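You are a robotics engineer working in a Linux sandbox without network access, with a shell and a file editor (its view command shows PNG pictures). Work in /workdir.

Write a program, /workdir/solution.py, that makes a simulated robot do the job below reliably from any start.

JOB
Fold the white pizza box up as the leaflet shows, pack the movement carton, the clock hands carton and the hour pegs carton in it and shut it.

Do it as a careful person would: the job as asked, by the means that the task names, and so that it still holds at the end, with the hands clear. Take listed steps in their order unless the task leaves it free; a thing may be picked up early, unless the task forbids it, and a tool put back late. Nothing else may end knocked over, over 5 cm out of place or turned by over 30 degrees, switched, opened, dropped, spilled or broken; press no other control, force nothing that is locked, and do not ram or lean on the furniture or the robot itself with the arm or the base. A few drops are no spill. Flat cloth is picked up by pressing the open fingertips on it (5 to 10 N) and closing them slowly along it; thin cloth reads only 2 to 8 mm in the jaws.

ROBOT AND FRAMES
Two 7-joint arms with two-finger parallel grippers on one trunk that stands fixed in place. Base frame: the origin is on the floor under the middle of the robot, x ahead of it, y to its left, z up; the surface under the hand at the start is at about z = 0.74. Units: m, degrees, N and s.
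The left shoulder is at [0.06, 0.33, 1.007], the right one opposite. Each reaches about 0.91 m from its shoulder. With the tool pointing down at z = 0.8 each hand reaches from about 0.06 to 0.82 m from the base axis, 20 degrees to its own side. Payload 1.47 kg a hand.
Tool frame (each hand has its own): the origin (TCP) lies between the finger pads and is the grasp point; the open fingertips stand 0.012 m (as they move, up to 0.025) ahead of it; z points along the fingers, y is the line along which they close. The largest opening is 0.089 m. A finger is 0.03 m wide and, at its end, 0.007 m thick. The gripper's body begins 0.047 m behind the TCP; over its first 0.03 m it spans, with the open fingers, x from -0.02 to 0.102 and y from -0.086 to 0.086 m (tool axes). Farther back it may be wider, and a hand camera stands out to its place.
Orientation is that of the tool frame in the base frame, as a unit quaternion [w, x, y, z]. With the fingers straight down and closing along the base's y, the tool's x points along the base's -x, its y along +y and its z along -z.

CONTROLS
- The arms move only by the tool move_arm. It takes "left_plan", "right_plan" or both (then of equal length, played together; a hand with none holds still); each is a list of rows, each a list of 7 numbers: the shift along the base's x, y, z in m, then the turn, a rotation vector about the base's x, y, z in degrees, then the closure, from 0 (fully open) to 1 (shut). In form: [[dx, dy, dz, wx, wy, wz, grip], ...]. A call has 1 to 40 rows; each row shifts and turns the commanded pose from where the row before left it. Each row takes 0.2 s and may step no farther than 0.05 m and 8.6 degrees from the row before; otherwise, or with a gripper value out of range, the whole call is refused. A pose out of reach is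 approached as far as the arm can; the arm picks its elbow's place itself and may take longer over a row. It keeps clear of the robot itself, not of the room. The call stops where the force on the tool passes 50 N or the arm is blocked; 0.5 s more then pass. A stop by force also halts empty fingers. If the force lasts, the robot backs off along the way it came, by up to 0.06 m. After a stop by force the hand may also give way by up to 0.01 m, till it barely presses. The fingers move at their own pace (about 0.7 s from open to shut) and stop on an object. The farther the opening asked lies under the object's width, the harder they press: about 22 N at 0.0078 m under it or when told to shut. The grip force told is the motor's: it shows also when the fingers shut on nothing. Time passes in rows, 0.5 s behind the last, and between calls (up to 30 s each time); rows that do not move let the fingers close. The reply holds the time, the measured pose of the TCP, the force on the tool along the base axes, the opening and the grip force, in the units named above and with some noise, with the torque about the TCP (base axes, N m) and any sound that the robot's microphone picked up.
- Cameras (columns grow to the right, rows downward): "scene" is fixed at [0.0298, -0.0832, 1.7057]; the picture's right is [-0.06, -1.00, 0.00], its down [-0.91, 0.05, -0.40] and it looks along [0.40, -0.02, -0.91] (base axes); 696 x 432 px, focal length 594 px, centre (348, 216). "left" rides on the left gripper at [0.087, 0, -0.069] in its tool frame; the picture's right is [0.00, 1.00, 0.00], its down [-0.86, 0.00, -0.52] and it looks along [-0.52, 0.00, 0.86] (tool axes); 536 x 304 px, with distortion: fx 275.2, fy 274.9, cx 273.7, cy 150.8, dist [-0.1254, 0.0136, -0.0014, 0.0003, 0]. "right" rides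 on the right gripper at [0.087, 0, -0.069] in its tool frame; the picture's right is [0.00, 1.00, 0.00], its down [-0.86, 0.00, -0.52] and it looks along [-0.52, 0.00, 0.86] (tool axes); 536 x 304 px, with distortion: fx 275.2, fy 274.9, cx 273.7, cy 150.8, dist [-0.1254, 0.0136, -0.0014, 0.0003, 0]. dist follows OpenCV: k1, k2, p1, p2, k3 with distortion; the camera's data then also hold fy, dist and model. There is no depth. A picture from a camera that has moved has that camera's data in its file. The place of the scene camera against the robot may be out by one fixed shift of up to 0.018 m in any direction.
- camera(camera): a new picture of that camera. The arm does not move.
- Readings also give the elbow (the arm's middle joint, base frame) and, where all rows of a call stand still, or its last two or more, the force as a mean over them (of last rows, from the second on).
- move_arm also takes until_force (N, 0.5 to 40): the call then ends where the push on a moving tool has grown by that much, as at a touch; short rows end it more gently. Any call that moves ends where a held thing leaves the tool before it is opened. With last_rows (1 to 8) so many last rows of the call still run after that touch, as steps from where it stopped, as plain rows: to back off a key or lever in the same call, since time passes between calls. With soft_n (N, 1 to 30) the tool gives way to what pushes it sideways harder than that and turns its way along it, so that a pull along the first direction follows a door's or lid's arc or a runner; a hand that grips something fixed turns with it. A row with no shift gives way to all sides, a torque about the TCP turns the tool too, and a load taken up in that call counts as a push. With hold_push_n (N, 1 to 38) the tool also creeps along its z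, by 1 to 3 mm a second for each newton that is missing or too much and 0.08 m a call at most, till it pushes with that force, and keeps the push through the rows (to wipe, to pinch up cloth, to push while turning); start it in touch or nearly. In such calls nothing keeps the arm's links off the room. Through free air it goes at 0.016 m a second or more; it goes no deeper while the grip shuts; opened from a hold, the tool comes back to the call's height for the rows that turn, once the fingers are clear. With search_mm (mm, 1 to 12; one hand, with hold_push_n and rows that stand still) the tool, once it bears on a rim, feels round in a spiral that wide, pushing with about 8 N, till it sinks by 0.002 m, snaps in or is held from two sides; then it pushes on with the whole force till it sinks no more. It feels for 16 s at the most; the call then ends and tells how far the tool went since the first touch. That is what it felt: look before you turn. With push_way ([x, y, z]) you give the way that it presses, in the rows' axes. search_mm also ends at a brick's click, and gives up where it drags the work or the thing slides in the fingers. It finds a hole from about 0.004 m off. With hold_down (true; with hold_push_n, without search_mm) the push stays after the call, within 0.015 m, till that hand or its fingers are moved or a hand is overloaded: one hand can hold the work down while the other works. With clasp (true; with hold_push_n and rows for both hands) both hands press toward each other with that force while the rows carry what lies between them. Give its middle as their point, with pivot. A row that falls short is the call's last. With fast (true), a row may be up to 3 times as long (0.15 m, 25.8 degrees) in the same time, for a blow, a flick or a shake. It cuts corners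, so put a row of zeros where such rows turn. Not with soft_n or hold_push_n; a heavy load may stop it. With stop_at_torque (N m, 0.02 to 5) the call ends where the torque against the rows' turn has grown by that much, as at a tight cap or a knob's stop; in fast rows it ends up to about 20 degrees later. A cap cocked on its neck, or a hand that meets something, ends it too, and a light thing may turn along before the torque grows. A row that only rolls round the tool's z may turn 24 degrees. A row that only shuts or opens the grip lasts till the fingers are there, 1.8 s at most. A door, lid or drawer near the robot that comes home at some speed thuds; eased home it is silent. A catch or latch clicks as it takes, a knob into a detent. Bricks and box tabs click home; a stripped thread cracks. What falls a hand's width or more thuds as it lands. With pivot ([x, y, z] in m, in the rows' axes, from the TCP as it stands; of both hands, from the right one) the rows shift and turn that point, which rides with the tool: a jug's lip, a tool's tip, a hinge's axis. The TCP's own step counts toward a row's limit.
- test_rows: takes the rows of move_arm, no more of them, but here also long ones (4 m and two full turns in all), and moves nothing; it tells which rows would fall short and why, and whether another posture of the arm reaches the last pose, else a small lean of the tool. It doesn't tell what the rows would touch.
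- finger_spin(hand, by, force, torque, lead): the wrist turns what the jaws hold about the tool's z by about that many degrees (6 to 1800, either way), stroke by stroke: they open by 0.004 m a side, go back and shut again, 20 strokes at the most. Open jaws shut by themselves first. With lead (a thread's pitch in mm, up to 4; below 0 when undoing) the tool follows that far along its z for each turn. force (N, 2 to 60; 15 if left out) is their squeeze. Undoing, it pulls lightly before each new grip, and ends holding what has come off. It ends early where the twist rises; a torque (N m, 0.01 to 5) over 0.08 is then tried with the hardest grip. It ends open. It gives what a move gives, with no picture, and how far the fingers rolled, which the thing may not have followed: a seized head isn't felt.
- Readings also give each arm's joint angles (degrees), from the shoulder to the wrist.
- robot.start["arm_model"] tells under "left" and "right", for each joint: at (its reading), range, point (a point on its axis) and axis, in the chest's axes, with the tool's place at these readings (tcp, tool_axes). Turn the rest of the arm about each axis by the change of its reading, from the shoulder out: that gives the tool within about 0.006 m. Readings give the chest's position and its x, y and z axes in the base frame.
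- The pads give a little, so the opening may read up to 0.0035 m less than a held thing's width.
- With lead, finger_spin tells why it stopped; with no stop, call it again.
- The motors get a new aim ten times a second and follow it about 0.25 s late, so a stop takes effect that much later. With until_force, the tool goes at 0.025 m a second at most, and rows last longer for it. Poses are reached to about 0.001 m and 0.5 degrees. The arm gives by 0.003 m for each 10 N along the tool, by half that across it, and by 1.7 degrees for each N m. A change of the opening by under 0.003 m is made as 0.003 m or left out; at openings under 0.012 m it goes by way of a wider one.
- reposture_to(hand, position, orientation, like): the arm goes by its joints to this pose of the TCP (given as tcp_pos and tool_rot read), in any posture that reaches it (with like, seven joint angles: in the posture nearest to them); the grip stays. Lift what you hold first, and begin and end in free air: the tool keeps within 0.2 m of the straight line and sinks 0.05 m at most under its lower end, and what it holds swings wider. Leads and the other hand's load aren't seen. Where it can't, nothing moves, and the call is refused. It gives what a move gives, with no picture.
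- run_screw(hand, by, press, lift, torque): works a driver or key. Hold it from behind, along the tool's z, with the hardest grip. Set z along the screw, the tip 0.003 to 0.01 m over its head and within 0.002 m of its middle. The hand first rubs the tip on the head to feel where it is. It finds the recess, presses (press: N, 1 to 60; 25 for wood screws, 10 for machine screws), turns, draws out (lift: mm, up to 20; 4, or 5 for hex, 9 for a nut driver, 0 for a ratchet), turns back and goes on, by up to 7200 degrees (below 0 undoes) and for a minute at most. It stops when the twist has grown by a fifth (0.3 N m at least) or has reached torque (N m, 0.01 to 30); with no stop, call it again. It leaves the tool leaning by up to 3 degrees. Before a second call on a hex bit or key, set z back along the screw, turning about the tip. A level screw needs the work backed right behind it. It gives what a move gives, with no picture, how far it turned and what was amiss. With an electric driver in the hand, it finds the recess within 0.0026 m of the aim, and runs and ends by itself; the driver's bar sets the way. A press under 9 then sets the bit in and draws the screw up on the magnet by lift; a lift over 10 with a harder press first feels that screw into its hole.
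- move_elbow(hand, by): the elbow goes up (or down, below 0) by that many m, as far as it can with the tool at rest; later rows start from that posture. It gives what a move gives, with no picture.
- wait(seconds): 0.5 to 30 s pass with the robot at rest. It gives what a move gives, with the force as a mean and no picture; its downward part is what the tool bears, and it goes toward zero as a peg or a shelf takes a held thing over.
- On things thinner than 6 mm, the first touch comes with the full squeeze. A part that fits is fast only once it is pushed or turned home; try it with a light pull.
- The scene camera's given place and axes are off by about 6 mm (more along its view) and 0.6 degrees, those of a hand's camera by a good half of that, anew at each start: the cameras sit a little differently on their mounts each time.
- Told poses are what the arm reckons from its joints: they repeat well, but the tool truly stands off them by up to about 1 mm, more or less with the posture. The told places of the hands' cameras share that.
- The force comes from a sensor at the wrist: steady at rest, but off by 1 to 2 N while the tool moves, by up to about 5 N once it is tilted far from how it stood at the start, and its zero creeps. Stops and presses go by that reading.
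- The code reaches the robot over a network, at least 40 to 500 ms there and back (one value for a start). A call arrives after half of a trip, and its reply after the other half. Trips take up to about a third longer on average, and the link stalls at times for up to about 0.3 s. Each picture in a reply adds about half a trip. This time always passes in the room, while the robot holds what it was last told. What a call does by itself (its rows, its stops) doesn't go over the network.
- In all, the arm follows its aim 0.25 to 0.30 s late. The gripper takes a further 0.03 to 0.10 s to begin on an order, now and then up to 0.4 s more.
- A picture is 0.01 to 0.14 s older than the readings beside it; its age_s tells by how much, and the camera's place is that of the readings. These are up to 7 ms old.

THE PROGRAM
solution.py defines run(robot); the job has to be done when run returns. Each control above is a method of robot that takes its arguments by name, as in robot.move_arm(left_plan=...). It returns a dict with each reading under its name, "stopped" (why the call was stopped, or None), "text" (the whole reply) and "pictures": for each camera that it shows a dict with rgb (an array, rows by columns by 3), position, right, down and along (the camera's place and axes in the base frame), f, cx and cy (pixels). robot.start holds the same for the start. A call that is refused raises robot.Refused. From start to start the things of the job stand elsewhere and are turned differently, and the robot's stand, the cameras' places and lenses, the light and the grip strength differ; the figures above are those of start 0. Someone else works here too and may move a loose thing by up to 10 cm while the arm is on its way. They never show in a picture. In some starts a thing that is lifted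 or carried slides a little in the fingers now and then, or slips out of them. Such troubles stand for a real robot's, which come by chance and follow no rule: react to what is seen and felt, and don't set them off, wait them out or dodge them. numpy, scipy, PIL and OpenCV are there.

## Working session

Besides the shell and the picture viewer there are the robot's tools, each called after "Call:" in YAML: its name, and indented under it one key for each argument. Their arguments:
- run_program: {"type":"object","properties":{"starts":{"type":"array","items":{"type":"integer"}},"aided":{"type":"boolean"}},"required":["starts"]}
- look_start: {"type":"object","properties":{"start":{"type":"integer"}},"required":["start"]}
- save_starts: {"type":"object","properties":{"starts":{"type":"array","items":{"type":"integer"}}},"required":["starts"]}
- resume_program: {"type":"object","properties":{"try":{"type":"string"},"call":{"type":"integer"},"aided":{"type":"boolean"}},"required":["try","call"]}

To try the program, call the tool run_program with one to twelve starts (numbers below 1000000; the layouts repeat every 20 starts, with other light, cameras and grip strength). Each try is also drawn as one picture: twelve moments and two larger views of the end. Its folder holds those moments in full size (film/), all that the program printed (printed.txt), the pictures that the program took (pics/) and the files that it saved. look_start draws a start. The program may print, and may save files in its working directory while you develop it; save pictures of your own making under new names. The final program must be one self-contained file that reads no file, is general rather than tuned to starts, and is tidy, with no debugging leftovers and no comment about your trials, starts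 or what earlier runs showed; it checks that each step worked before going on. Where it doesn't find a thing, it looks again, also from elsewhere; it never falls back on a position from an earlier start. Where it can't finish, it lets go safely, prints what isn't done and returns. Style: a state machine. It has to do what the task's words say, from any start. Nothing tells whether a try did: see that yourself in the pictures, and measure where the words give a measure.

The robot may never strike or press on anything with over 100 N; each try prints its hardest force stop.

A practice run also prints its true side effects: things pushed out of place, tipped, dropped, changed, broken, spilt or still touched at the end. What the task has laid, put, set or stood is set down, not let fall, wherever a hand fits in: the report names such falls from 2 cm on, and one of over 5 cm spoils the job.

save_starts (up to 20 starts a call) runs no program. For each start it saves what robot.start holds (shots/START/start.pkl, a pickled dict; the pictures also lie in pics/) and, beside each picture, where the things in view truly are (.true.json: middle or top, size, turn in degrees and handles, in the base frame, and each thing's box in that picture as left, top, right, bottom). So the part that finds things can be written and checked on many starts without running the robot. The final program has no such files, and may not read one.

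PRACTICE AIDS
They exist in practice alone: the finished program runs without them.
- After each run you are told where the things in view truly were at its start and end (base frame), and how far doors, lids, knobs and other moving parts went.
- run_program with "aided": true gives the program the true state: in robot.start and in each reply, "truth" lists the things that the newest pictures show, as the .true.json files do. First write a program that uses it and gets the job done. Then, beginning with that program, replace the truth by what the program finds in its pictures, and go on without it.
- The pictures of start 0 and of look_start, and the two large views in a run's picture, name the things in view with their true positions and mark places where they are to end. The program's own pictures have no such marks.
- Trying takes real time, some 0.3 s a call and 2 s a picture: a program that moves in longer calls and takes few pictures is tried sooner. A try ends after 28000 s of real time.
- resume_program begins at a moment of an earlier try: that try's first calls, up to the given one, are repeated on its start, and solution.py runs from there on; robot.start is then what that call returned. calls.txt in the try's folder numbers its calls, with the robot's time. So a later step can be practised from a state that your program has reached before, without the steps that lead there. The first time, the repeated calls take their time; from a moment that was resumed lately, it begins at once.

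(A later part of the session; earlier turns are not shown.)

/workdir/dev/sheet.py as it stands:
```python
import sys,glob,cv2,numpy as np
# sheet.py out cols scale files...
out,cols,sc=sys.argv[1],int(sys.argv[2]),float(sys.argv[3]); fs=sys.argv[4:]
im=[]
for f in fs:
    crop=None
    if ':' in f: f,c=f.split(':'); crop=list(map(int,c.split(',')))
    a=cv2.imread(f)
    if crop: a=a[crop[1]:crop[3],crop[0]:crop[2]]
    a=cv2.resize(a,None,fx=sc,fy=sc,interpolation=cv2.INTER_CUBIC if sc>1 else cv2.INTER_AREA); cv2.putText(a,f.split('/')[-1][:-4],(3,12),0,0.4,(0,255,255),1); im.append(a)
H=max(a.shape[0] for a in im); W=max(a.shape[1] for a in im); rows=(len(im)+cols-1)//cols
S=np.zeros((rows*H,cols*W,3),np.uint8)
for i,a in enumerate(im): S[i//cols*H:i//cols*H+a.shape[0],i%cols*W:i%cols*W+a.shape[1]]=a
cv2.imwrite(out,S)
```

View /workdir/start0/pics/000_scene.png

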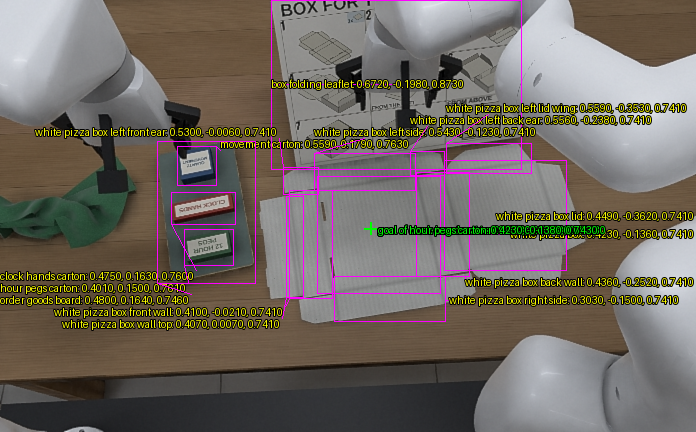

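```bash
cd /workdir; ls runs/002_start0 runs/002_start0/pics runs/003_start0/pics runs/064_start1 runs/064_start1/pics; cat runs/064_start1/calls.txt | cut -c1-200 | head -40; cat solution.py | tail -60
```

```text
runs/002_start0:
calls.txt
film
film.png
pics
printed.txt
solution.py

runs/002_start0/pics:
000_left.json
000_left.png
000_right.json
000_right.png
000_scene.json
000_scene.png
002_right.json
002_right.png
004_right.json
004_right.png
006_right.json
006_right.png
009_right.json
009_right.png
011_right.json
011_right.png
013_right.json
013_right.png
015_right.json
015_right.png
018_right.json
018_right.png
020_right.json
020_right.png
022_right.json
022_right.png

runs/003_start0/pics:
000_left.json
000_left.png
000_right.json
000_right.png
000_scene.json
000_scene.png
014_scene.json
014_scene.png

runs/064_start1:
calls.txt
data.pkl
film
film.png
joints.txt
log.txt
pics
printed.txt
solution.py

runs/064_start1/pics:
000_left.json
000_left.png
000_right.json
000_right.png
000_scene.json
000_scene.png
002_left.json
002_left.png
003_right.json
003_right.png
006_left.json
006_left.png
007_right.json
007_right.png
009_left.json
009_left.png
010_right.json
010_right.png
013_left.json
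013_left.png
014_right.json
014_right.png
1 2.1 s move_arm
2 2.4 s camera
3 2.8 s camera
4 8.5 s move_arm
5 8.8 s camera
6 9.3 s camera
7 12.2 s move_arm
8 12.5 s camera
9 12.9 s camera
10 19.4 s move_arm
11 19.7 s camera
12 20.1 s camera
def split(phi):
    t2=min(0.43*phi,15) if phi<105 else phi-90
    return phi-t2,t2
def lid_hook(g,h,cam,top=62):
    w=60
    def P(phi,d=22,th=58,out=0):
        return pad_pose(g,cam,flappt(*split(phi),th,d)-Y*out,float(np.interp(phi,(0,35),(32,5))),w)
    p=P(0,out=18); g.fly(**{h:(p[0]+Z*0.07,p[1],p[2])}); g.go(**{h:p},step=0.02)
    g.go(**{h:P(0)},step=0.006,tag='under')
    g.go(**{h:[P(f) for f in np.linspace(0,top,16)[1:]]},tag='hook'); g.ang('lid','back wall')
    g.go(**{h:[P(f) for f in np.linspace(top,14,8)[1:]]},tag='back'); g.ang('lid','back wall')
def lid_push(g,h,cam,end,w=66):
    def P(phi):
        return lid_pose(g,cam,*split(phi),float(np.interp(phi,(25,60),(27,15))),1-w/88.8,float(np.interp(phi,(14,90,130),(10,15,26))))
    g.go(**{h:[P(f) for f in np.linspace(14,end,22)]},tag='push'); g.wait(3,hands=('left','right')); g.ang('lid','back wall')
    g.go(**{h:[P(f) for f in np.linspace(end,55,10)[1:]]},tag='back'); g.off(h,(0,-40,50))
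def split(phi):
    t2=min(0.43*phi,14) if phi<104 else phi-90
    return phi-t2,t2
def lid_hook(g,h,cam,top=100):
    w=60
    def P(phi,d=22,th=58,out=0):
        return pad_pose(g,cam,flappt(*split(phi),th,d)-Y*out,float(np.interp(phi,(0,35),(32,5))),w)
    p=P(0,out=18); g.fly(**{h:(p[0]+Z*0.07,p[1],p[2])}); g.go(**{h:p},step=0.02)
    g.go(**{h:P(0)},step=0.006,tag='under')
    g.go(**{h:[P(f) for f in np.linspace(0,top,22)[1:]]},tag='hook'); g.wait(3,hands=[h]); g.ang('lid','back wall')
    g.go(**{h:[P(f) for f in np.linspace(top,14,12)[1:]]},tag='back'); g.ang('lid','back wall')
def span2(g,cam,t2,b,w=80,t1=90):
    rho=np.linspace(60,170,221); A=np.array([lidpt(t1,t2,r) for r in rho])
    a=A[np.argmin(abs(np.linalg.norm(A-b,axis=1)-w))]
    d=b-a; lam=math.degrees(math.atan2(d[2],d[1]))
    return g.pose((a+b)/2,lid_frame(cam,lam),1-w/88.8)
def edge_pose(g,t1,t2,lam,over):
    R=lean_frame(-Y,lam,-Y)
    c=lidpt(t1,t2,174.8)+R[:,2]*over if t1+t2<90-lam else lidpt(t1,t2,174.8-over)
    return g.pose(c,R,1,(-15,0,0))
def lid_push2(g,h):
    P=lambda phi: edge_pose(g,*split(phi),float(np.interp(phi,(40,90),(42,30))),float(np.interp(phi,(20,70,127),(16,20,25))))
    g.fly(**{h:edge_pose(g,*split(24),42,-25)}); g.go(**{h:P(24)},step=0.02)
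    g.go(**{h:[P(f) for f in np.linspace(24,127,22)[1:]]},tag='push'); g.ang('lid','back wall')
def tuck_pose(g,cam,t2,t3,d=24,w=56):
    b=flappt(90,t2,t3,d); A=np.array([lidpt(90,t2,r) for r in np.linspace(60,170,221)])
    e=b-A[np.argmin(abs(np.linalg.norm(A-b,axis=1)-w))]
    return pad_pose(g,cam,b,min(-12,math.degrees(math.atan2(e[2],e[1]))),w,1)
import pickle
def main(robot):
    g=Rig(robot); g.set_box(0,0,0); D=[]
    def snap(*hs):
        for h in hs:
            r=robot.camera(camera=h); p=dict(r['pictures'][h]); p['rgb']=cv2.imencode('.png',p['rgb'])[1]
            D.append(dict(hand=h,pic=p,truth=r.get('truth'),read={k:v for k,v in g.r.items() if k not in('pictures','truth','text','arm_model')}))
    def at(x,y,z,a,lean=0): 
        c=rot(Z,a)@X
        return (V(x,y,z),lean_frame(c,lean,c),0)
    T={t['name']:t for t in robot.start['truth']}; b=T['white pizza box']; x,y=b['centre'][:2]
    g.fly(left=at(0.38,0.2,1.07,180),right=at(0.38,-0.22,1.07,180)); snap('left','right')
    g.fly(left=at(0.42,0.2,1.07,360),right=at(0.42,-0.22,1.07,0)); snap('left','right')
    g.fly(right=at(x-0.02,y-0.24,0.92,0),left=at(x-0.04,y+0.16,0.92,0)); snap('left','right')
    g.fly(right=at(x-0.06,y-0.24,0.92,170),left=at(x-0.06,y+0.16,0.92,190)); snap('left','right')
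    pickle.dump(D,open('data.pkl','wb'))
```

```bash
cd /workdir; python3 dev/sheet.py v/a.png 3 1 runs/002_start0/pics/0{02,04,06,09,11,13,15,18,20}_right.png; cat dev/lib.py | head -130
```

```text
import numpy as np, cv2, math, time, re
from scipy.spatial.transform import Rotation as Rot
np.set_printoptions(precision=1, suppress=True, linewidth=200)
X,Y,Z=np.eye(3)
_LOG=[]
def print(*a):
    if not _LOG: _LOG.append(open('log.txt','w'))
    _LOG[0].write(' '.join(str(x) for x in a)+'\n'); _LOG[0].flush()
def q2R(q): return Rot.from_quat([q[1], q[2], q[3], q[0]]).as_matrix()
def R2q(R):
    q = Rot.from_matrix(R).as_quat(); return [float(q[3]), float(q[0]), float(q[1]), float(q[2])]
def unit(a): a=np.asarray(a,float); return a/np.linalg.norm(a)
def rot(axis, deg): return Rot.from_rotvec(unit(axis) * math.radians(deg)).as_matrix()
def rv(R): return np.degrees(Rot.from_matrix(R).as_rotvec())
def frame(z,x):
    z=unit(z); x=unit(np.asarray(x,float)-z*np.dot(x,z)); return np.column_stack([x,np.cross(z,x),z])
DOWN = np.diag([-1.0, 1.0, -1.0])
def tipz(w):
    y=w/2+0.026-0.035
    return 0.059098+math.sqrt(0.055**2-y*y)+0.061-0.15
def V(*a): return np.array(a,float)
def rodr(a,th):
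    K=np.array([[0,-a[2],a[1]],[a[2],0,-a[0]],[-a[1],a[0],0]]); return np.eye(3)+math.sin(th)*K+(1-math.cos(th))*K@K
class Kin:
    def __init__(s,m,chest):
        s.at=np.radians(m['at']); s.lim=np.radians(m['range']); s.pt=np.array(m['point'])+chest
        s.ax=np.array([unit(a) for a in m['axis']]); s.tcp=np.array(m['tcp'])+chest
        A=np.array(m['tool_axes']).T; u,_,vt=np.linalg.svd(A); s.Rt=u@vt
    def fk(s,q):
        R=np.eye(3); t=np.zeros(3); P=[];A=[]
        for i in range(7):
            P.append(R@s.pt[i]+t); A.append(R@s.ax[i])
            Q=rodr(s.ax[i],q[i]-s.at[i]); t=R@(s.pt[i]-Q@s.pt[i])+t; R=R@Q
        return R@s.tcp+t,R@s.Rt,np.array(P),np.array(A)
    def ik(s,p,R,q,n=60,pull=0.3):
        q=np.array(q,float)
        for it in range(n):
            p0,R0,P,A=s.fk(q)
            e=np.r_[p-p0,0.3*np.radians(rv(R@R0.T))]
            J=np.vstack([np.cross(A,p0-P).T,0.3*A.T])
            Ji=J.T@np.linalg.inv(J@J.T+1e-4*np.eye(6))
            pref=np.zeros(7); pref[2]=-q[2]*pull*(it<n-8)
            dq=Ji@e+(np.eye(7)-Ji@J)@pref
            q+=dq*min(1,0.3/(np.abs(dq).max()+1e-9))
        q[6]=(q[6]+np.pi)%(2*np.pi)-np.pi
        return q,np.linalg.norm(e)
    def solve(s,p,R):
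        d=p-s.pt[0]; q=np.radians([s.ax[0][2]*np.degrees(np.arctan2(d[1],d[0])),0,0,0,0,0,0])
        q[1:]=np.radians([10,0,70,0,60,0])
        q[6]=np.radians(rv(R@s.fk(q)[1].T)@s.fk(q)[3][6])
        return s.ik(p,R,q)
class Stop(Exception): pass
class Rig:
    strict=True
    def __init__(s,robot):
        s.robot=robot; s.r=robot.start; s.n=0
        if "left_tcp_pos" not in s.r: s.r={**s.r,**robot.wait(seconds=0.5)}; s.n=1
        s.p={};s.R={};s.g={}
        s.kin={h:Kin(robot.start['arm_model'][h],np.array(robot.start['chest position'])) for h in ('left','right')}
        for h in ('left','right'):
            s.sync(h); s.g[h]=float(np.clip(1-s.r[h+'_width']/0.0888,0,1))
        s.T={}; s.note()
        s.o=None
    def note(s):
        for t in s.r.get('truth',[]) or []: s.T[t['name'].replace('white pizza box ','')]=t
    def set_box(s,x,y,yaw): s.o=V(x,y,0.74); s.B=rot(Z,yaw)
    def box_truth(s):
        s.r=s.robot.camera(camera='scene'); s.n+=1; s.note()
        b=s.T['white pizza box']; yaw=b['yaw']+180
        now={t['name'].replace('white pizza box ',''):t for t in s.r['truth']}
        for n,sg in (('back wall',-1),('front wall',1)):
            pass
        s.set_box(b['centre'][0],b['centre'][1],yaw)
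    def sync(s,h):
        s.p[h]=np.array(s.r[h+'_tcp_pos']); s.R[h]=q2R(s.r[h+'_tool_rot'])
        f=np.array(s.r[h+'_force'])
        if np.linalg.norm(f)>1.6: s.p[h]=s.p[h]-s.C(h)@f
    def C(s,h):
        p,R,P,A=s.kin[h].fk(np.radians(s.r[h+'_joint angles'])); J=np.cross(A,p+R[:,2]*0.02-P).T
        return 1.05*(J@np.diag(1/V(1500,1500,1000,1000,1000,800,800))@J.T+R@np.diag([.15e-3,.15e-3,.3e-3])@R.T)
    def give(s,h,f):
        """box mm that the tool gives under the box-frame force f"""
        return s.B.T@s.C(h)@s.B@f*1000
    def W(s,pb): return s.o+s.B@(np.asarray(pb,float)/1000)
    def toB(s,p): return (np.asarray(p)-s.o)@s.B*1000
    def pose(s,pb,Rb,g,pt=None):
        """tool point pt (mm; z from the fingertips) at pb (box mm)"""
        R=s.B@Rb; off=V(0,0,tipz(0.0888*(1-g)))
        if pt is not None: off=off+np.asarray(pt,float)/1000
        return (s.W(pb)-R@off,R,g)
    def tip(s,h,pt=(0,0,0)):
        R=q2R(s.r[h+'_tool_rot'])
        return s.toB(np.array(s.r[h+'_tcp_pos'])+R@(V(0,0,tipz(s.r[h+'_width']))+V(*pt)/1000))
    def force(s,h): return np.array(s.r[h+'_force'])@s.B
    def rows(s,h,poses,step,turn):
        p,R=s.p[h],s.R[h]; out=[]
        for (p1,R1,g) in poses:
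            d=p1-p; w=rv(R1@R.T)
            n=int(max(1,np.ceil(max(np.linalg.norm(d)/step,np.linalg.norm(w)/turn)-1e-6)))
            out+=[[*map(float,d/n),*map(float,w/n),float(g)] for _ in range(n)]
            p,R=p1,R1
        return out
    def go(s,left=None,right=None,step=0.04,turn=8,tag='',**kw):
        plan={}
        for h,ps in (('left',left),('right',right)):
            if ps is None: continue
            if isinstance(ps,tuple): ps=[ps]
            plan[h]=(s.rows(h,ps,step,turn),ps[-1])
        n=max(len(v[0]) for v in plan.values())
        for h,(rows,last) in plan.items(): rows+=[[0,0,0,0,0,0,rows[-1][6]]]*(n-len(rows))
        i=0
        while i<n:
            s.r=s.robot.move_arm(**{h+'_plan':v[0][i:i+40] for h,v in plan.items()},**kw); s.n+=1
            if s.r['stopped'] and 'left the tool' in s.r['stopped']:
                s.log(tag+' (left)',plan)
                i+=int(re.search(r'row (\d+)',s.r['stopped']).group(1)); s.r['stopped']=None; continue
            if s.r['stopped']: break
            i+=40
        for h,(rows,last) in plan.items():
            s.g[h]=last[2]
            s.p[h],s.R[h]=last[0],last[1]
        s.note()
        s.log(tag,plan)
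        for h in plan: s.sync(h)
        for k in s.r:
            if 'out of reach' in k and s.strict: raise Stop(k+' '+str(s.r[k]))
        if s.r['stopped'] and 'as was asked' not in s.r['stopped'] and s.strict: raise Stop(s.r['stopped'])
        return s.r['stopped']
    def log(s,tag,hands=('left','right')):
        t=f"[{s.n}] {s.r['time']:.1f} {tag}"
```

View /workdir/v/a.png

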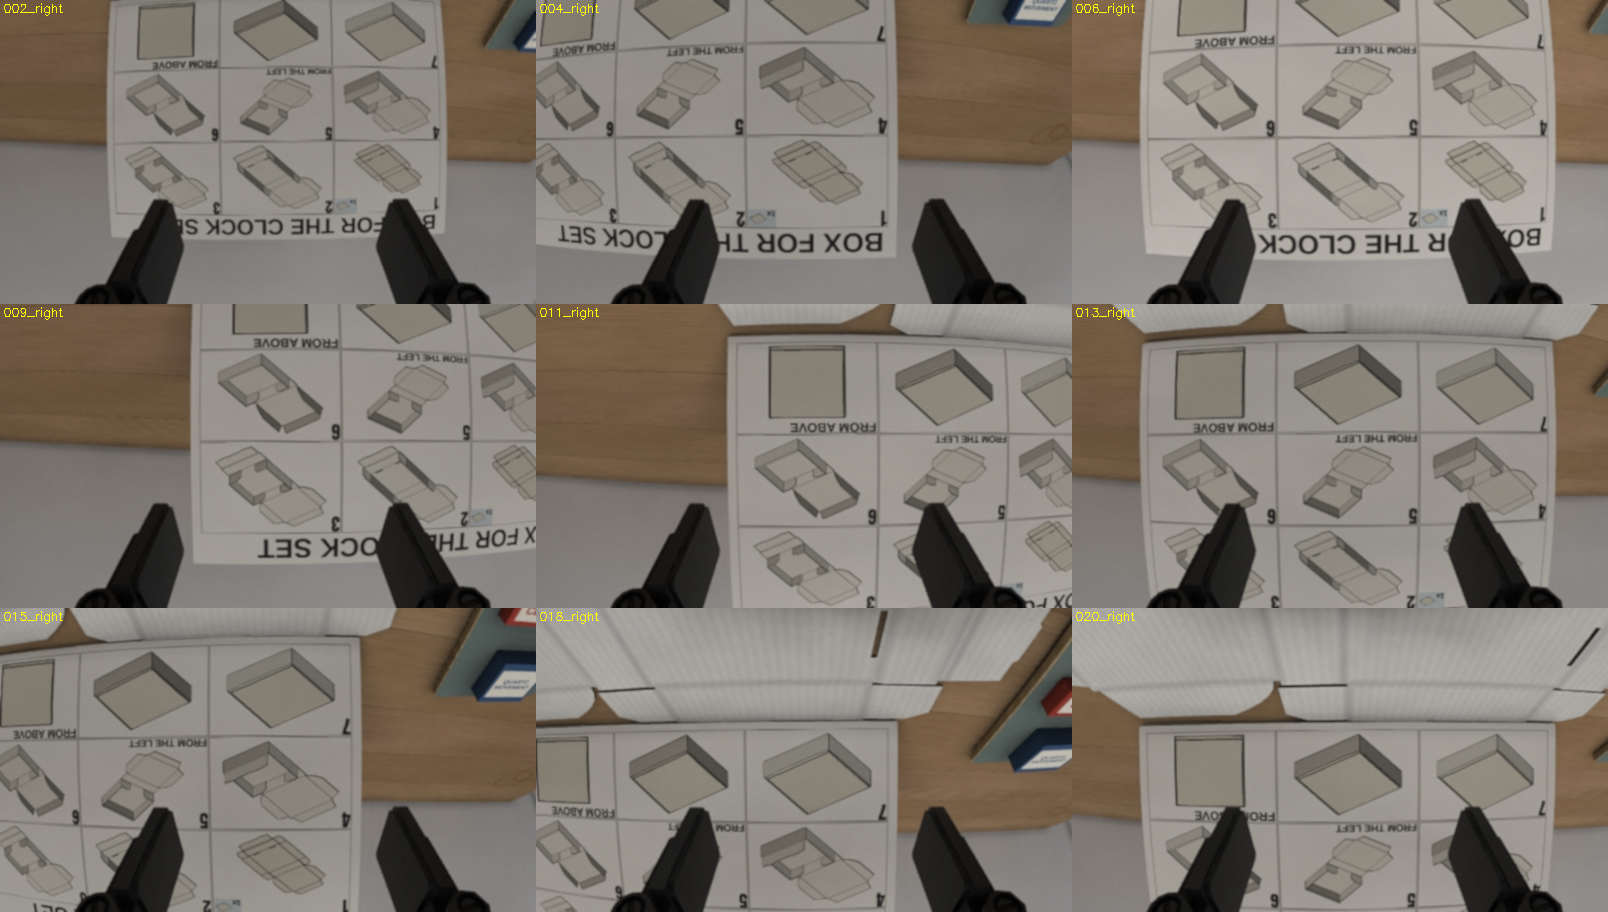

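```bash
cd /workdir; python3 -c "
import cv2
a=cv2.imread('runs/002_start0/pics/006_right.png'); a=cv2.rotate(a,cv2.ROTATE_180)[60:260,50:480]
cv2.imwrite('v/a.png',cv2.resize(a,None,fx=3.6,fy=3.6,interpolation=cv2.INTER_CUBIC))"; tail -40 runs/063_start0/solution.py | cut -c1-220; cat runs/063_start0/printed.txt | tail -30 | cut -c1-400
```

```text
def split(phi):
    t2=min(0.43*phi,14) if phi<104 else phi-90
    return phi-t2,t2
def lid_hook(g,h,cam,top=100):
    w=60
    def P(phi,d=22,th=58,out=0):
        return pad_pose(g,cam,flappt(*split(phi),th,d)-Y*out,float(np.interp(phi,(0,35),(32,5))),w)
    p=P(0,out=18); g.fly(**{h:(p[0]+Z*0.07,p[1],p[2])}); g.go(**{h:p},step=0.02)
    g.go(**{h:P(0)},step=0.006,tag='under')
    g.go(**{h:[P(f) for f in np.linspace(0,top,22)[1:]]},tag='hook'); g.wait(3,hands=[h]); g.ang('lid','back wall')
    g.go(**{h:[P(f) for f in np.linspace(top,14,12)[1:]]},tag='back'); g.ang('lid','back wall')
def span2(g,cam,t2,b,w=80,t1=90):
    rho=np.linspace(60,170,221); A=np.array([lidpt(t1,t2,r) for r in rho])
    a=A[np.argmin(abs(np.linalg.norm(A-b,axis=1)-w))]
    d=b-a; lam=math.degrees(math.atan2(d[2],d[1]))
    return g.pose((a+b)/2,lid_frame(cam,lam),1-w/88.8)
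def edge_pose(g,t1,t2,lam,over):
    R=lean_frame(-Y,lam,-Y)
    c=lidpt(t1,t2,174.8)+R[:,2]*over if t1+t2<90-lam else lidpt(t1,t2,174.8-over)
    return g.pose(c,R,1,(-15,0,0))
def lid_push2(g,h):
    P=lambda phi: edge_pose(g,*split(phi),float(np.interp(phi,(40,90),(42,30))),float(np.interp(phi,(20,70,127),(16,20,25))))
    g.fly(**{h:edge_pose(g,*split(24),42,-25)}); g.go(**{h:P(24)},step=0.02)
    g.go(**{h:[P(f) for f in np.linspace(24,127,22)[1:]]},tag='push'); g.ang('lid','back wall')
def tuck_pose(g,cam,t2,t3,d=24,w=56):
    b=flappt(90,t2,t3,d); A=np.array([lidpt(90,t2,r) for r in np.linspace(60,170,221)])
    e=b-A[np.argmin(abs(np.linalg.norm(A-b,axis=1)-w))]
    return pad_pose(g,cam,b,min(-12,math.degrees(math.atan2(e[2],e[1]))),w,1)
def main(robot):
    g=Rig(robot); g.set_box(0.377,-0.0494,-1.38); h='left'; cam=X; N=('lid','back wall','lid flap')
    T=lambda t2,t3,d=24: tuck_pose(g,cam,t2,t3,d)
    g.go(left=[T(a,b) for a,b in np.linspace((68,56),(73,100),9)],tag='bend'); g.ang(*N)
    g.go(left=[T(a,b) for a,b in np.linspace((73,100),(75,120),5)[1:]],tag='bend'); g.ang(*N)
    g.go(left=[T(a,b) for a,b in np.linspace((75,120),(80,118),5)[1:]],tag='down'); g.ang(*N); g.look('left')
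    g.off(h,(0,16,3),step=0.004,tag='let go'); g.ang(*N); g.off(h,(0,0,60),step=0.01); g.ang(*N)
    g.wait(5,hands=[h]); g.ang(*N); g.look('left')
    R=frame(-Z,cam); g.go(left=g.pose((0,55,150),R,1)); g.go(left=g.pose((0,55,88),R,1))
    for z in (76,68,60,55,52): g.go(left=g.pose((0,60,z),R,1),step=0.004,tag='press')
    g.ang(*N); g.wait(3,hands=[h]); g.off(h,(0,0,100),step=0.02); g.off('right',(0,-40,60)); g.ang(*N)
    g.wait(20,hands=[h]); g.ang(*N); g.look('left')
```

View /workdir/v/a.png

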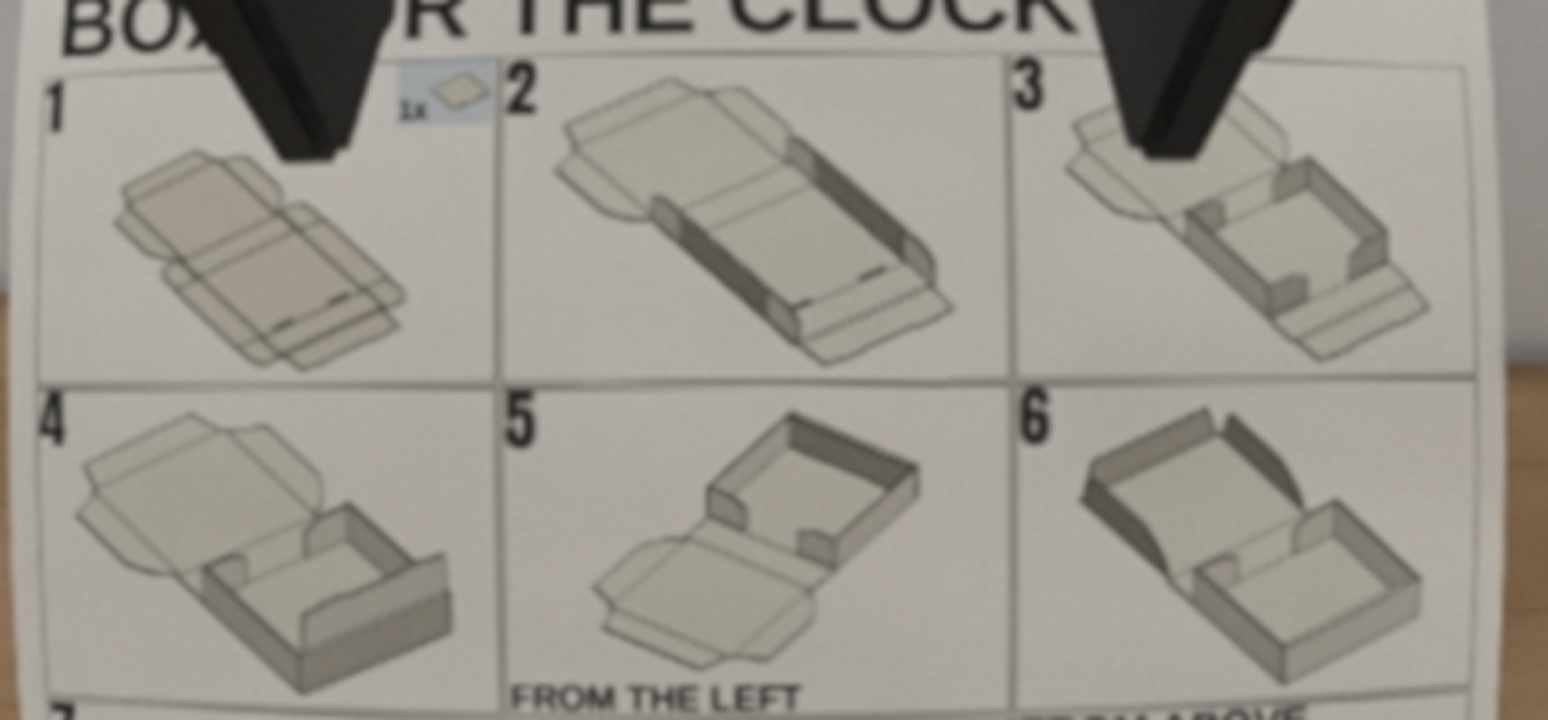

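```bash
cd /workdir; for r in 058 059 060 061 062; do echo "--- $r"; sed -n '/^def main/,$p' runs/${r}_start0/solution.py | cut -c1-260; done; cat runs/061_start0/log.txt runs/062_start0/log.txt | cut -c1-170 | head -60; cat dev/poses.json | head -c 900; df -h /workdir | tail -1
```

```text
--- 058
def main(robot):
    g=Rig(robot); g.set_box(0.3762,-0.0600,-1.21); h='left'; cam=X; N=('lid','back wall','lid flap'); w=80
    g.fly(right=g.pose((0,-480,200),frame(-Z,-Y),0.1))
    def P(phi):
        t1=float(np.interp(phi,(58,127),(42,90)))
        return lid_pose(g,cam,t1,phi-t1,12,1-w/88.8,float(np.interp(phi,(58,90,130,152),(10,16,36,60))))
    p=P(52); g.fly(left=g.pose((0,0,320),frame(-Z,cam),0.1)); g.fly(left=(p[0]+Z*0.1+g.B@Y*0.0,p[1],p[2])); g.go(left=p)
    g.go(left=[P(f) for f in np.linspace(52,152,26)[1:]],tag='pull'); g.ang(*N); g.retruth()
    R=lean_frame(-Y,12,-Y); S=lambda v,z: g.pose((0,v,z),R,0.1,(-15,0,0))
    g.fly(right=S(-150,40)); g.go(right=S(-110,8)); g.go(right=S(-94,7),step=0.005,tag='stop')
    T=lambda t2,t3,d=24: span2(g,cam,t2,flappt(90,t2,t3,d))
    g.go(left=T(62,53),step=0.008,tag='span'); g.ang(*N)
    g.go(left=[T(a,b) for a,b in np.linspace((62,53),(72,85),7)[1:]],tag='bend'); g.ang(*N)
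    g.go(left=[T(a,b) for a,b in np.linspace((72,85),(75,105),5)[1:]],tag='bend'); g.ang(*N)
    g.go(left=[T(a,b) for a,b in np.linspace((75,105),(80,101),5)[1:]],tag='down'); g.ang(*N); g.look('left')
    g.off(h,(0,14,2),step=0.004,tag='let go'); g.off(h,(0,0,50),step=0.01); g.ang(*N)
    R=frame(-Z,cam); g.go(left=g.pose((0,55,120),R,1)); g.go(left=g.pose((0,55,85),R,1))
    for z in (70,62,56,52): g.go(left=g.pose((0,60,z),R,1),step=0.004,tag='press')
    g.ang(*N); g.wait(3,hands=[h]); g.off(h,(0,0,100),step=0.02); g.off('right',(0,-40,60)); g.ang(*N)
    g.wait(20,hands=[h]); g.ang(*N); g.look('left')
--- 059
def main(robot):
    g=Rig(robot); g.set_box(0.3762,-0.0600,-1.21); h='left'; cam=X; N=('lid','back wall','lid flap'); w=80
    g.fly(right=g.pose((0,-480,200),frame(-Z,-Y),0.1))
    def P(phi):
        t1=float(np.interp(phi,(58,127),(42,90)))
        lam=float(np.interp(phi,(58,110),(-22,12))); over=float(np.interp(phi,(58,90,130,152),(8,16,36,60)))
        return lid_pose(g,cam,t1,phi-t1,lam,1-w/88.8,over)
    p=P(56); g.fly(left=g.pose((0,0,260),frame(-Z,cam),0.1)); g.fly(left=(p[0]-p[1][:,2]*0.065,p[1],p[2])); g.go(left=p)
    g.go(left=[P(f) for f in np.linspace(56,152,26)[1:]],tag='pull'); g.ang(*N); g.retruth()
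    R=lean_frame(-Y,12,-Y); S=lambda v,z: g.pose((0,v,z),R,0.1,(-15,0,0))
    g.fly(right=S(-150,40)); g.go(right=S(-110,8)); g.go(right=S(-94,7),step=0.005,tag='stop')
    T=lambda t2,t3,d=24: span2(g,cam,t2,flappt(90,t2,t3,d))
    g.go(left=T(62,53),step=0.008,tag='span'); g.ang(*N)
    g.go(left=[T(a,b) for a,b in np.linspace((62,53),(72,85),7)[1:]],tag='bend'); g.ang(*N)
    g.go(left=[T(a,b) for a,b in np.linspace((72,85),(75,105),5)[1:]],tag='bend'); g.ang(*N)
    g.go(left=[T(a,b) for a,b in np.linspace((75,105),(80,101),5)[1:]],tag='down'); g.ang(*N); g.look('left')
    g.off(h,(0,14,2),step=0.004,tag='let go'); g.off(h,(0,0,50),step=0.01); g.ang(*N)
    R=frame(-Z,cam); g.go(left=g.pose((0,55,120),R,1)); g.go(left=g.pose((0,55,85),R,1))
    for z in (70,62,56,52): g.go(left=g.pose((0,60,z),R,1),step=0.004,tag='press')
    g.ang(*N); g.wait(3,hands=[h]); g.off(h,(0,0,100),step=0.02); g.off('right',(0,-40,60)); g.ang(*N)
    g.wait(20,hands=[h]); g.ang(*N); g.look('left')
--- 060
def main(robot):
    g=Rig(robot); g.set_box(0.3762,-0.0600,-1.21); h='left'; cam=X; N=('lid','back wall','lid flap')
    g.off('right',(0,-25,15)); lid_push2(g,'right')
    g.off('left',(0,22,68),step=0.02); g.fly(left=g.pose((0,200,200),lean_frame(Y,15,X),0.4)); g.retruth()
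    g.go(right=[edge_pose(g,90,t,32,174.8-(90/math.sin(math.radians(t)))) for t in np.linspace(37,68,12)[1:]],tag='down',step=0.01); g.ang(*N); g.retruth()
    w=50
    F=lambda t2,t3,d=24,up=0,lam=-15,w=50: pad_pose(g,cam,flappt(90,t2,t3,d)+Z*up,lam,w,1)
    g.go(left=F(68,53,up=25)); g.go(left=F(68,58),step=0.006,tag='on flap'); g.ang(*N)
    R=lean_frame(-Y,12,-Y); S=lambda v,z: g.pose((0,v,z),R,0.1,(-15,0,0))
    g.off('right',(0,-20,20),step=0.01,tag='off'); g.ang(*N)
    g.go(right=S(-135,80)); g.go(right=S(-118,8)); g.go(right=S(-94,7),step=0.005,tag='stop'); g.retruth()
--- 061
def main(robot):
    g=Rig(robot); g.set_box(0.3762,-0.0600,-1.21); h='left'; cam=X; N=('lid','back wall','lid flap')
    g.go(right=[pad_pose(g,X,flappt(*split(f),58,22),5,60) for f in np.linspace(100,40,8)[1:]],tag='back'); g.off('right',(0,0,60)); g.ang(*N)
    g.off('right',(0,-130,0)); g.fly(right=g.pose((0,-380,170),lean_frame(-Y,42,-Y),1)); lid_push2(g,'right')
    g.off('left',(0,22,68),step=0.02); g.fly(left=g.pose((0,200,200),lean_frame(Y,15,X),0.4)); g.retruth()
    g.go(right=[edge_pose(g,90,t,32,174.8-(90/math.sin(math.radians(t)))) for t in np.linspace(37,68,12)[1:]],tag='down',step=0.01); g.ang(*N); g.retruth()
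    w=50
    F=lambda t2,t3,d=24,up=0,lam=-15,w=50: pad_pose(g,cam,flappt(90,t2,t3,d)+Z*up,lam,w,1)
    g.go(left=F(68,53,up=25)); g.go(left=F(68,58),step=0.006,tag='on flap'); g.ang(*N)
    R=lean_frame(-Y,12,-Y); S=lambda v,z: g.pose((0,v,z),R,0.1,(-15,0,0))
    g.off('right',(0,-20,20),step=0.01,tag='off'); g.ang(*N)
    g.go(right=S(-135,80)); g.go(right=S(-118,8)); g.go(right=S(-94,7),step=0.005,tag='stop'); g.retruth()
--- 062
def main(robot):
    g=Rig(robot); g.set_box(0.377,-0.0494,-1.38); h='left'; cam=X; N=('lid','back wall','lid flap')
    T=lambda t2,t3,d=24: tuck_pose(g,cam,t2,t3,d)
    g.go(left=[T(a,b) for a,b in np.linspace((68,56),(73,85),7)],tag='bend'); g.ang(*N)
    g.go(left=[T(a,b) for a,b in np.linspace((73,85),(75,105),5)[1:]],tag='bend'); g.ang(*N)
    g.go(left=[T(a,b) for a,b in np.linspace((75,105),(80,101),5)[1:]],tag='down'); g.ang(*N); g.look('left')
    g.off(h,(0,14,2),step=0.004,tag='let go'); g.ang(*N); g.off(h,(0,0,60),step=0.01); g.ang(*N)
    g.wait(5,hands=[h]); g.ang(*N); g.look('left')
[1] 465.2 back | r tip[  -0.3 -236.8  159. ] err[-0.4  0.3 -0.2] rot0.1 F[ 0.6 -0.7  0.9] w60.8
[2] 466.4  | r tip[  -0.1 -236.8  218.9] err[ 0.2 -0.1 -0.1] rot0.2 F[ 0.5  0.1 -0.4] w60.5
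   angles {'iw': 88.2, 'fw': 89.4, 'wt': 91.0, 'rs': 89.7, 'lf': 53.2, 'ls': 89.7, 'rbe': 89.2, 'rlw': 95.1, 'llw': 94.2, 'bw': 34.3, 'lbe': 88.7}
[4] 468.8  | r tip[  -0.6 -366.3  218.8] err[-0.5  0.6 -0.1] rot0.2 F[ 0.1  0.3 -0.4] w60.5
[5] 472.0  | r tip[   0.6 -379.7  169.8] err[ 0.6  0.3 -0.2] rot0.1 F[-0.   0.3 -1.1] w0.0
[6] 474.1  | r tip[  -0.2 -328.5   90.8] err[-0.2 -1.  -0.6] rot0.2 F[-0.3  0.2 -0.6] w0.0
[7] 475.3  | r tip[  -0.4 -300.    60.8] err[-0.4 -0.1  0.1] rot0.0 F[ 0.1  0.8 -0.5] w0.0
[8] 480.2 push | r tip[  0.1 -15.3 164.4] err[0.1 0.2 0.7] rot0.5 F[ 0.2 -0.6  0.3] w0.0
   angles {'iw': 88.2, 'fw': 89.4, 'wt': 91.0, 'lf': 53.1, 'lid': 36.9, 'rs': 89.7, 'rlw': 95.1, 'llw': 94.2, 'ls': 89.7, 'bw': 90.5, 'rbe': 90.0, 'lbe': 90.0}
[10] 481.7  | l tip[-24.7  76.5  68.9] err[-0.7  0.5  0.5] rot0.4 F[-0.3  0.4 -0.8] w0.0
[11] 484.7  | l tip[  0.3 200.6 200.6] err[0.2 0.5 0.5] rot0.1 F[-0.2  0.5 -0.5] w54.0
[12] look scene  ([0.376, -0.051, 0.741], 179.0, 0) {'lf': 53.1, 'lid': 33.2, 'llw': 94.2, 'rlw': 95.1, 'bw': 90.5, 'lbe': 90.0, 'rbe': 90.0, 'wt': 90.9, 'ls': 89.7, 'rs'
   box [376.3 -50.9] -1.26
[13] 488.1 down | r tip[  0.4 -15.6  79.7] err[ 0.5 -0.6 -0.6] rot0.6 F[-1.  -0.1  1.1] w0.0
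   angles {'lid': 71.5, 'bw': 90.5, 'llw': 94.1, 'rlw': 95.0, 'lbe': 90.0, 'rbe': 90.0, 'lf': 53.1, 'ls': 89.7, 'rs': 89.7, 'wt': 90.9, 'iw': 88.2}
[15] look scene  ([0.376, -0.049, 0.741], 179.0, 0) {'lid': 71.4, 'bw': 90.5, 'llw': 94.1, 'rlw': 95.0, 'lbe': 90.0, 'rbe': 90.0, 'lf': 53.1, 'ls': 89.7, 'rs': 89.7, 'wt'
   box [376.3 -48.9] -1.26
[16] 489.8  | l tip[  0.1  66.7 135.8] err[ 0.2  0.3 -0.1] rot0.4 F[-0.6  0.7 -0.6] w49.6
[17] 491.4 on flap | l tip[  0.6  64.4 109.2] err[ 0.6 -0.7  0.1] rot0.3 F[-0.3  0.7 -0.4] w50.1
   angles {'lid': 70.9, 'lf': 53.1, 'wt': 90.9, 'bw': 90.5, 'llw': 94.1, 'rlw': 95.0, 'iw': 88.2, 'fw': 89.4, 'lbe': 90.0, 'rbe': 90.0, 'ls': 89.7, 'rs': 89.7}
[19] 492.8 off | r tip[  0.9 -37.8  99.3] err[ 0.4 -0.2 -0.4] rot0.2 F[-0.1  0.5 -1.2] w0.0
   angles {'lf': 53.1, 'lid': 69.2, 'wt': 90.9, 'bw': 89.7, 'iw': 88.2, 'fw': 89.4, 'llw': 94.1, 'rlw': 95.0, 'lbe': 89.6, 'rbe': 89.6, 'ls': 89.7, 'rs': 89.7}
[21] 494.3  | r tip[  -0.2 -149.4   77.7] err[-0.2  0.2  0.7] rot0.5 F[ 0.1  0.2 -0.2] w80.1
[22] 495.3  | r tip[  -0.3 -131.8    4.8] err[-0.3  0.9 -0.1] rot0.3 F[0.3 0.2 0. ] w80.1
[23] 496.9 stop | r tip[   0.3 -109.2    3.5] err[ 0.3 -0.6 -0.5] rot0.3 F[ 0.3 -0.2  0.2] w80.1
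[24] look scene  ([0.377, -0.049, 0.741], 179.0, 0) {'bw': 89.4, 'lf': 53.1, 'rbe': 89.6, 'lbe': 89.6, 'wt': 90.9, 'lid': 69.2, 'iw': 88.2, 'fw': 89.4, 'rlw': 95.0, 'llw'
   box [377.  -49.4] -1.38
[1] 499.1 bend | l tip[ 0.4 57.4 85.2] err[ 0.4  0.2 -0.2] rot0.3 F[-0.5  2.4  0.4] w56.3
   angles {'bw': 85.7, 'lf': 72.0, 'wt': 90.9, 'rbe': 89.3, 'lbe': 89.3, 'lid': 77.0, 'iw': 88.2, 'fw': 89.4, 'lfe': 89.6, 'rlw': 94.9, 'llw': 94.0, 'rs': 89.7}
[3] 500.7 bend | l tip[-0.2 51.7 77.3] err[-0.2  1.8 -0.1] rot0.2 F[-0.1  4.1  0.8] w56.8
   angles {'bw': 86.0, 'lf': 84.0, 'wt': 90.9, 'rbe': 89.3, 'lbe': 89.3, 'lid': 79.5, 'iw': 88.2, 'fw': 89.4, 'lfe': 89.6, 'rlw': 94.5, 'llw': 93.6, 'rs': 89.7}
[5] 502.2 down | l tip[ 0.5 52.9 71.5] err[ 0.4 -0.4  5.9] rot1.0 F[-3.9  3.7 13.4] w59.6
   angles {'bw': 86.1, 'lf': 86.0, 'wt': 90.9, 'iw': 88.2, 'fw': 89.7, 'rbe': 89.3, 'lbe': 89.3, 'lid': 80.3, 'lfe': 89.6, 'rlw': 94.5, 'llw': 93.6, 'ls': 89.7}
[7] look left  ([0.377, -0.051, 0.741], 179.0, 0) {'bw': 86.1, 'lf': 86.0, 'wt': 90.9, 'iw': 88.2, 'fw': 89.6, 'lbe': 89.3, 'lid': 80.3, 'lfe': 89.6, 'rlw': 94.5, 'llw': 
[8] 504.0 let go | l tip[ 2.  64.2 71.5] err[ 1.4 -2.5  3.8] rot0.5 F[ 0.1 -2.5  6.3] w58.0
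   angles {'lf': 87.5, 'bw': 87.6, 'wt': 91.0, 'iw': 88.2, 'fw': 89.4, 'lid': 78.7, 'lbe': 89.4, 'lfe': 89.6, 'rlw': 94.5, 'llw': 93.6, 'ls': 89.7, 'rs': 89.7}
[10] 505.4  (left) | l tip[ 0.  68.4 95. ] err[-1.   2.2 27.2] rot0.8 F[-0.   1.  -0.3] w56.0 STOP stopped in row 3 (left hand): the held thing left the tool; the command
[11] 506.6  | l tip[ -0.1  68.7 125.6] err[-1.1  2.5 -2.2] rot0.8 F[-0.4  0.6 -0.1] w56.0
   angles {'lf': 53.5, 'bw': 83.4, 'lbe': 89.2, 'wt': 91.0, 'lid': 65.5, 'iw': 88.2, 'fw': 89.4, 'lfe': 89.6, 'rlw': 94.5, 'llw': 93.6, 'ls': 89.7, 'rs': 89.7}
[13] 512.3 wait | l tip[ -0.1  68.6 125.4] err[ 0.  -0.1 -0.2] rot0.0 F[-0.3  0.4 -0.2] w56.0
   angles {'lf': 53.5, 'bw': 83.4, 'lbe': 89.2, 'wt': 91.0, 'lid': 65.6, 'iw': 88.2, 'fw': 89.4, 'lfe': 89.6, 'rlw': 94.5, 'llw': 93.6, 'ls': 89.7, 'rs': 89.7}
[15] look left  ([0.377, -0.047, 0.741], 178.0, 0) {'lf': 53.5, 'bw': 83.4, 'lbe': 89.2, 'wt': 91.0, 'lid': 65.6, 'iw': 88.2, 'fw': 89.4, 'lfe': 89.6, 'rlw': 94.5, 'llw':
{"0": [0.423, -0.136, 6.461810062498777], "1": [0.459, -0.158, -1.5795784413267593], "2": [0.492, -0.262, 1.9556937652190884], "3": [0.421, -0.148, -1.9561629971152357], "4": [0.416, -0.17, -7.375449531547306], "5": [0.43, -0.136, -27.066827652350383], "6": [0.524, -0.078, 6.167183151238089], "7": [0.448, -0.137, 8.641124499827109], "8": [0.497, -0.107, -5.0322007759193434], "9": [0.546, -0.247, -28.32663743282664], "10": [0.416, -0.118, -10.830368130802352], "11": [0.477, -0.269, -18.21076707657977], "12": [0.428, -0.166, -0.6551484159517428], "13": [0.504, -0.232, 1.4895802319302225], "14": [0.498, -0.304, 4.085653104296584], "15": [0.448, -0.061, -19.497734388152455], "16": [0.485, -0.228, -16.674650187742618], "17": [0.472, -0.173, 10.632026188065952], "18": [0.429, -0.141, -2.9844830618848124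], "19": [0.515, -0.295, 12.623102430368581]}/dev/vda        252G  2.0G   80G   3% /
```

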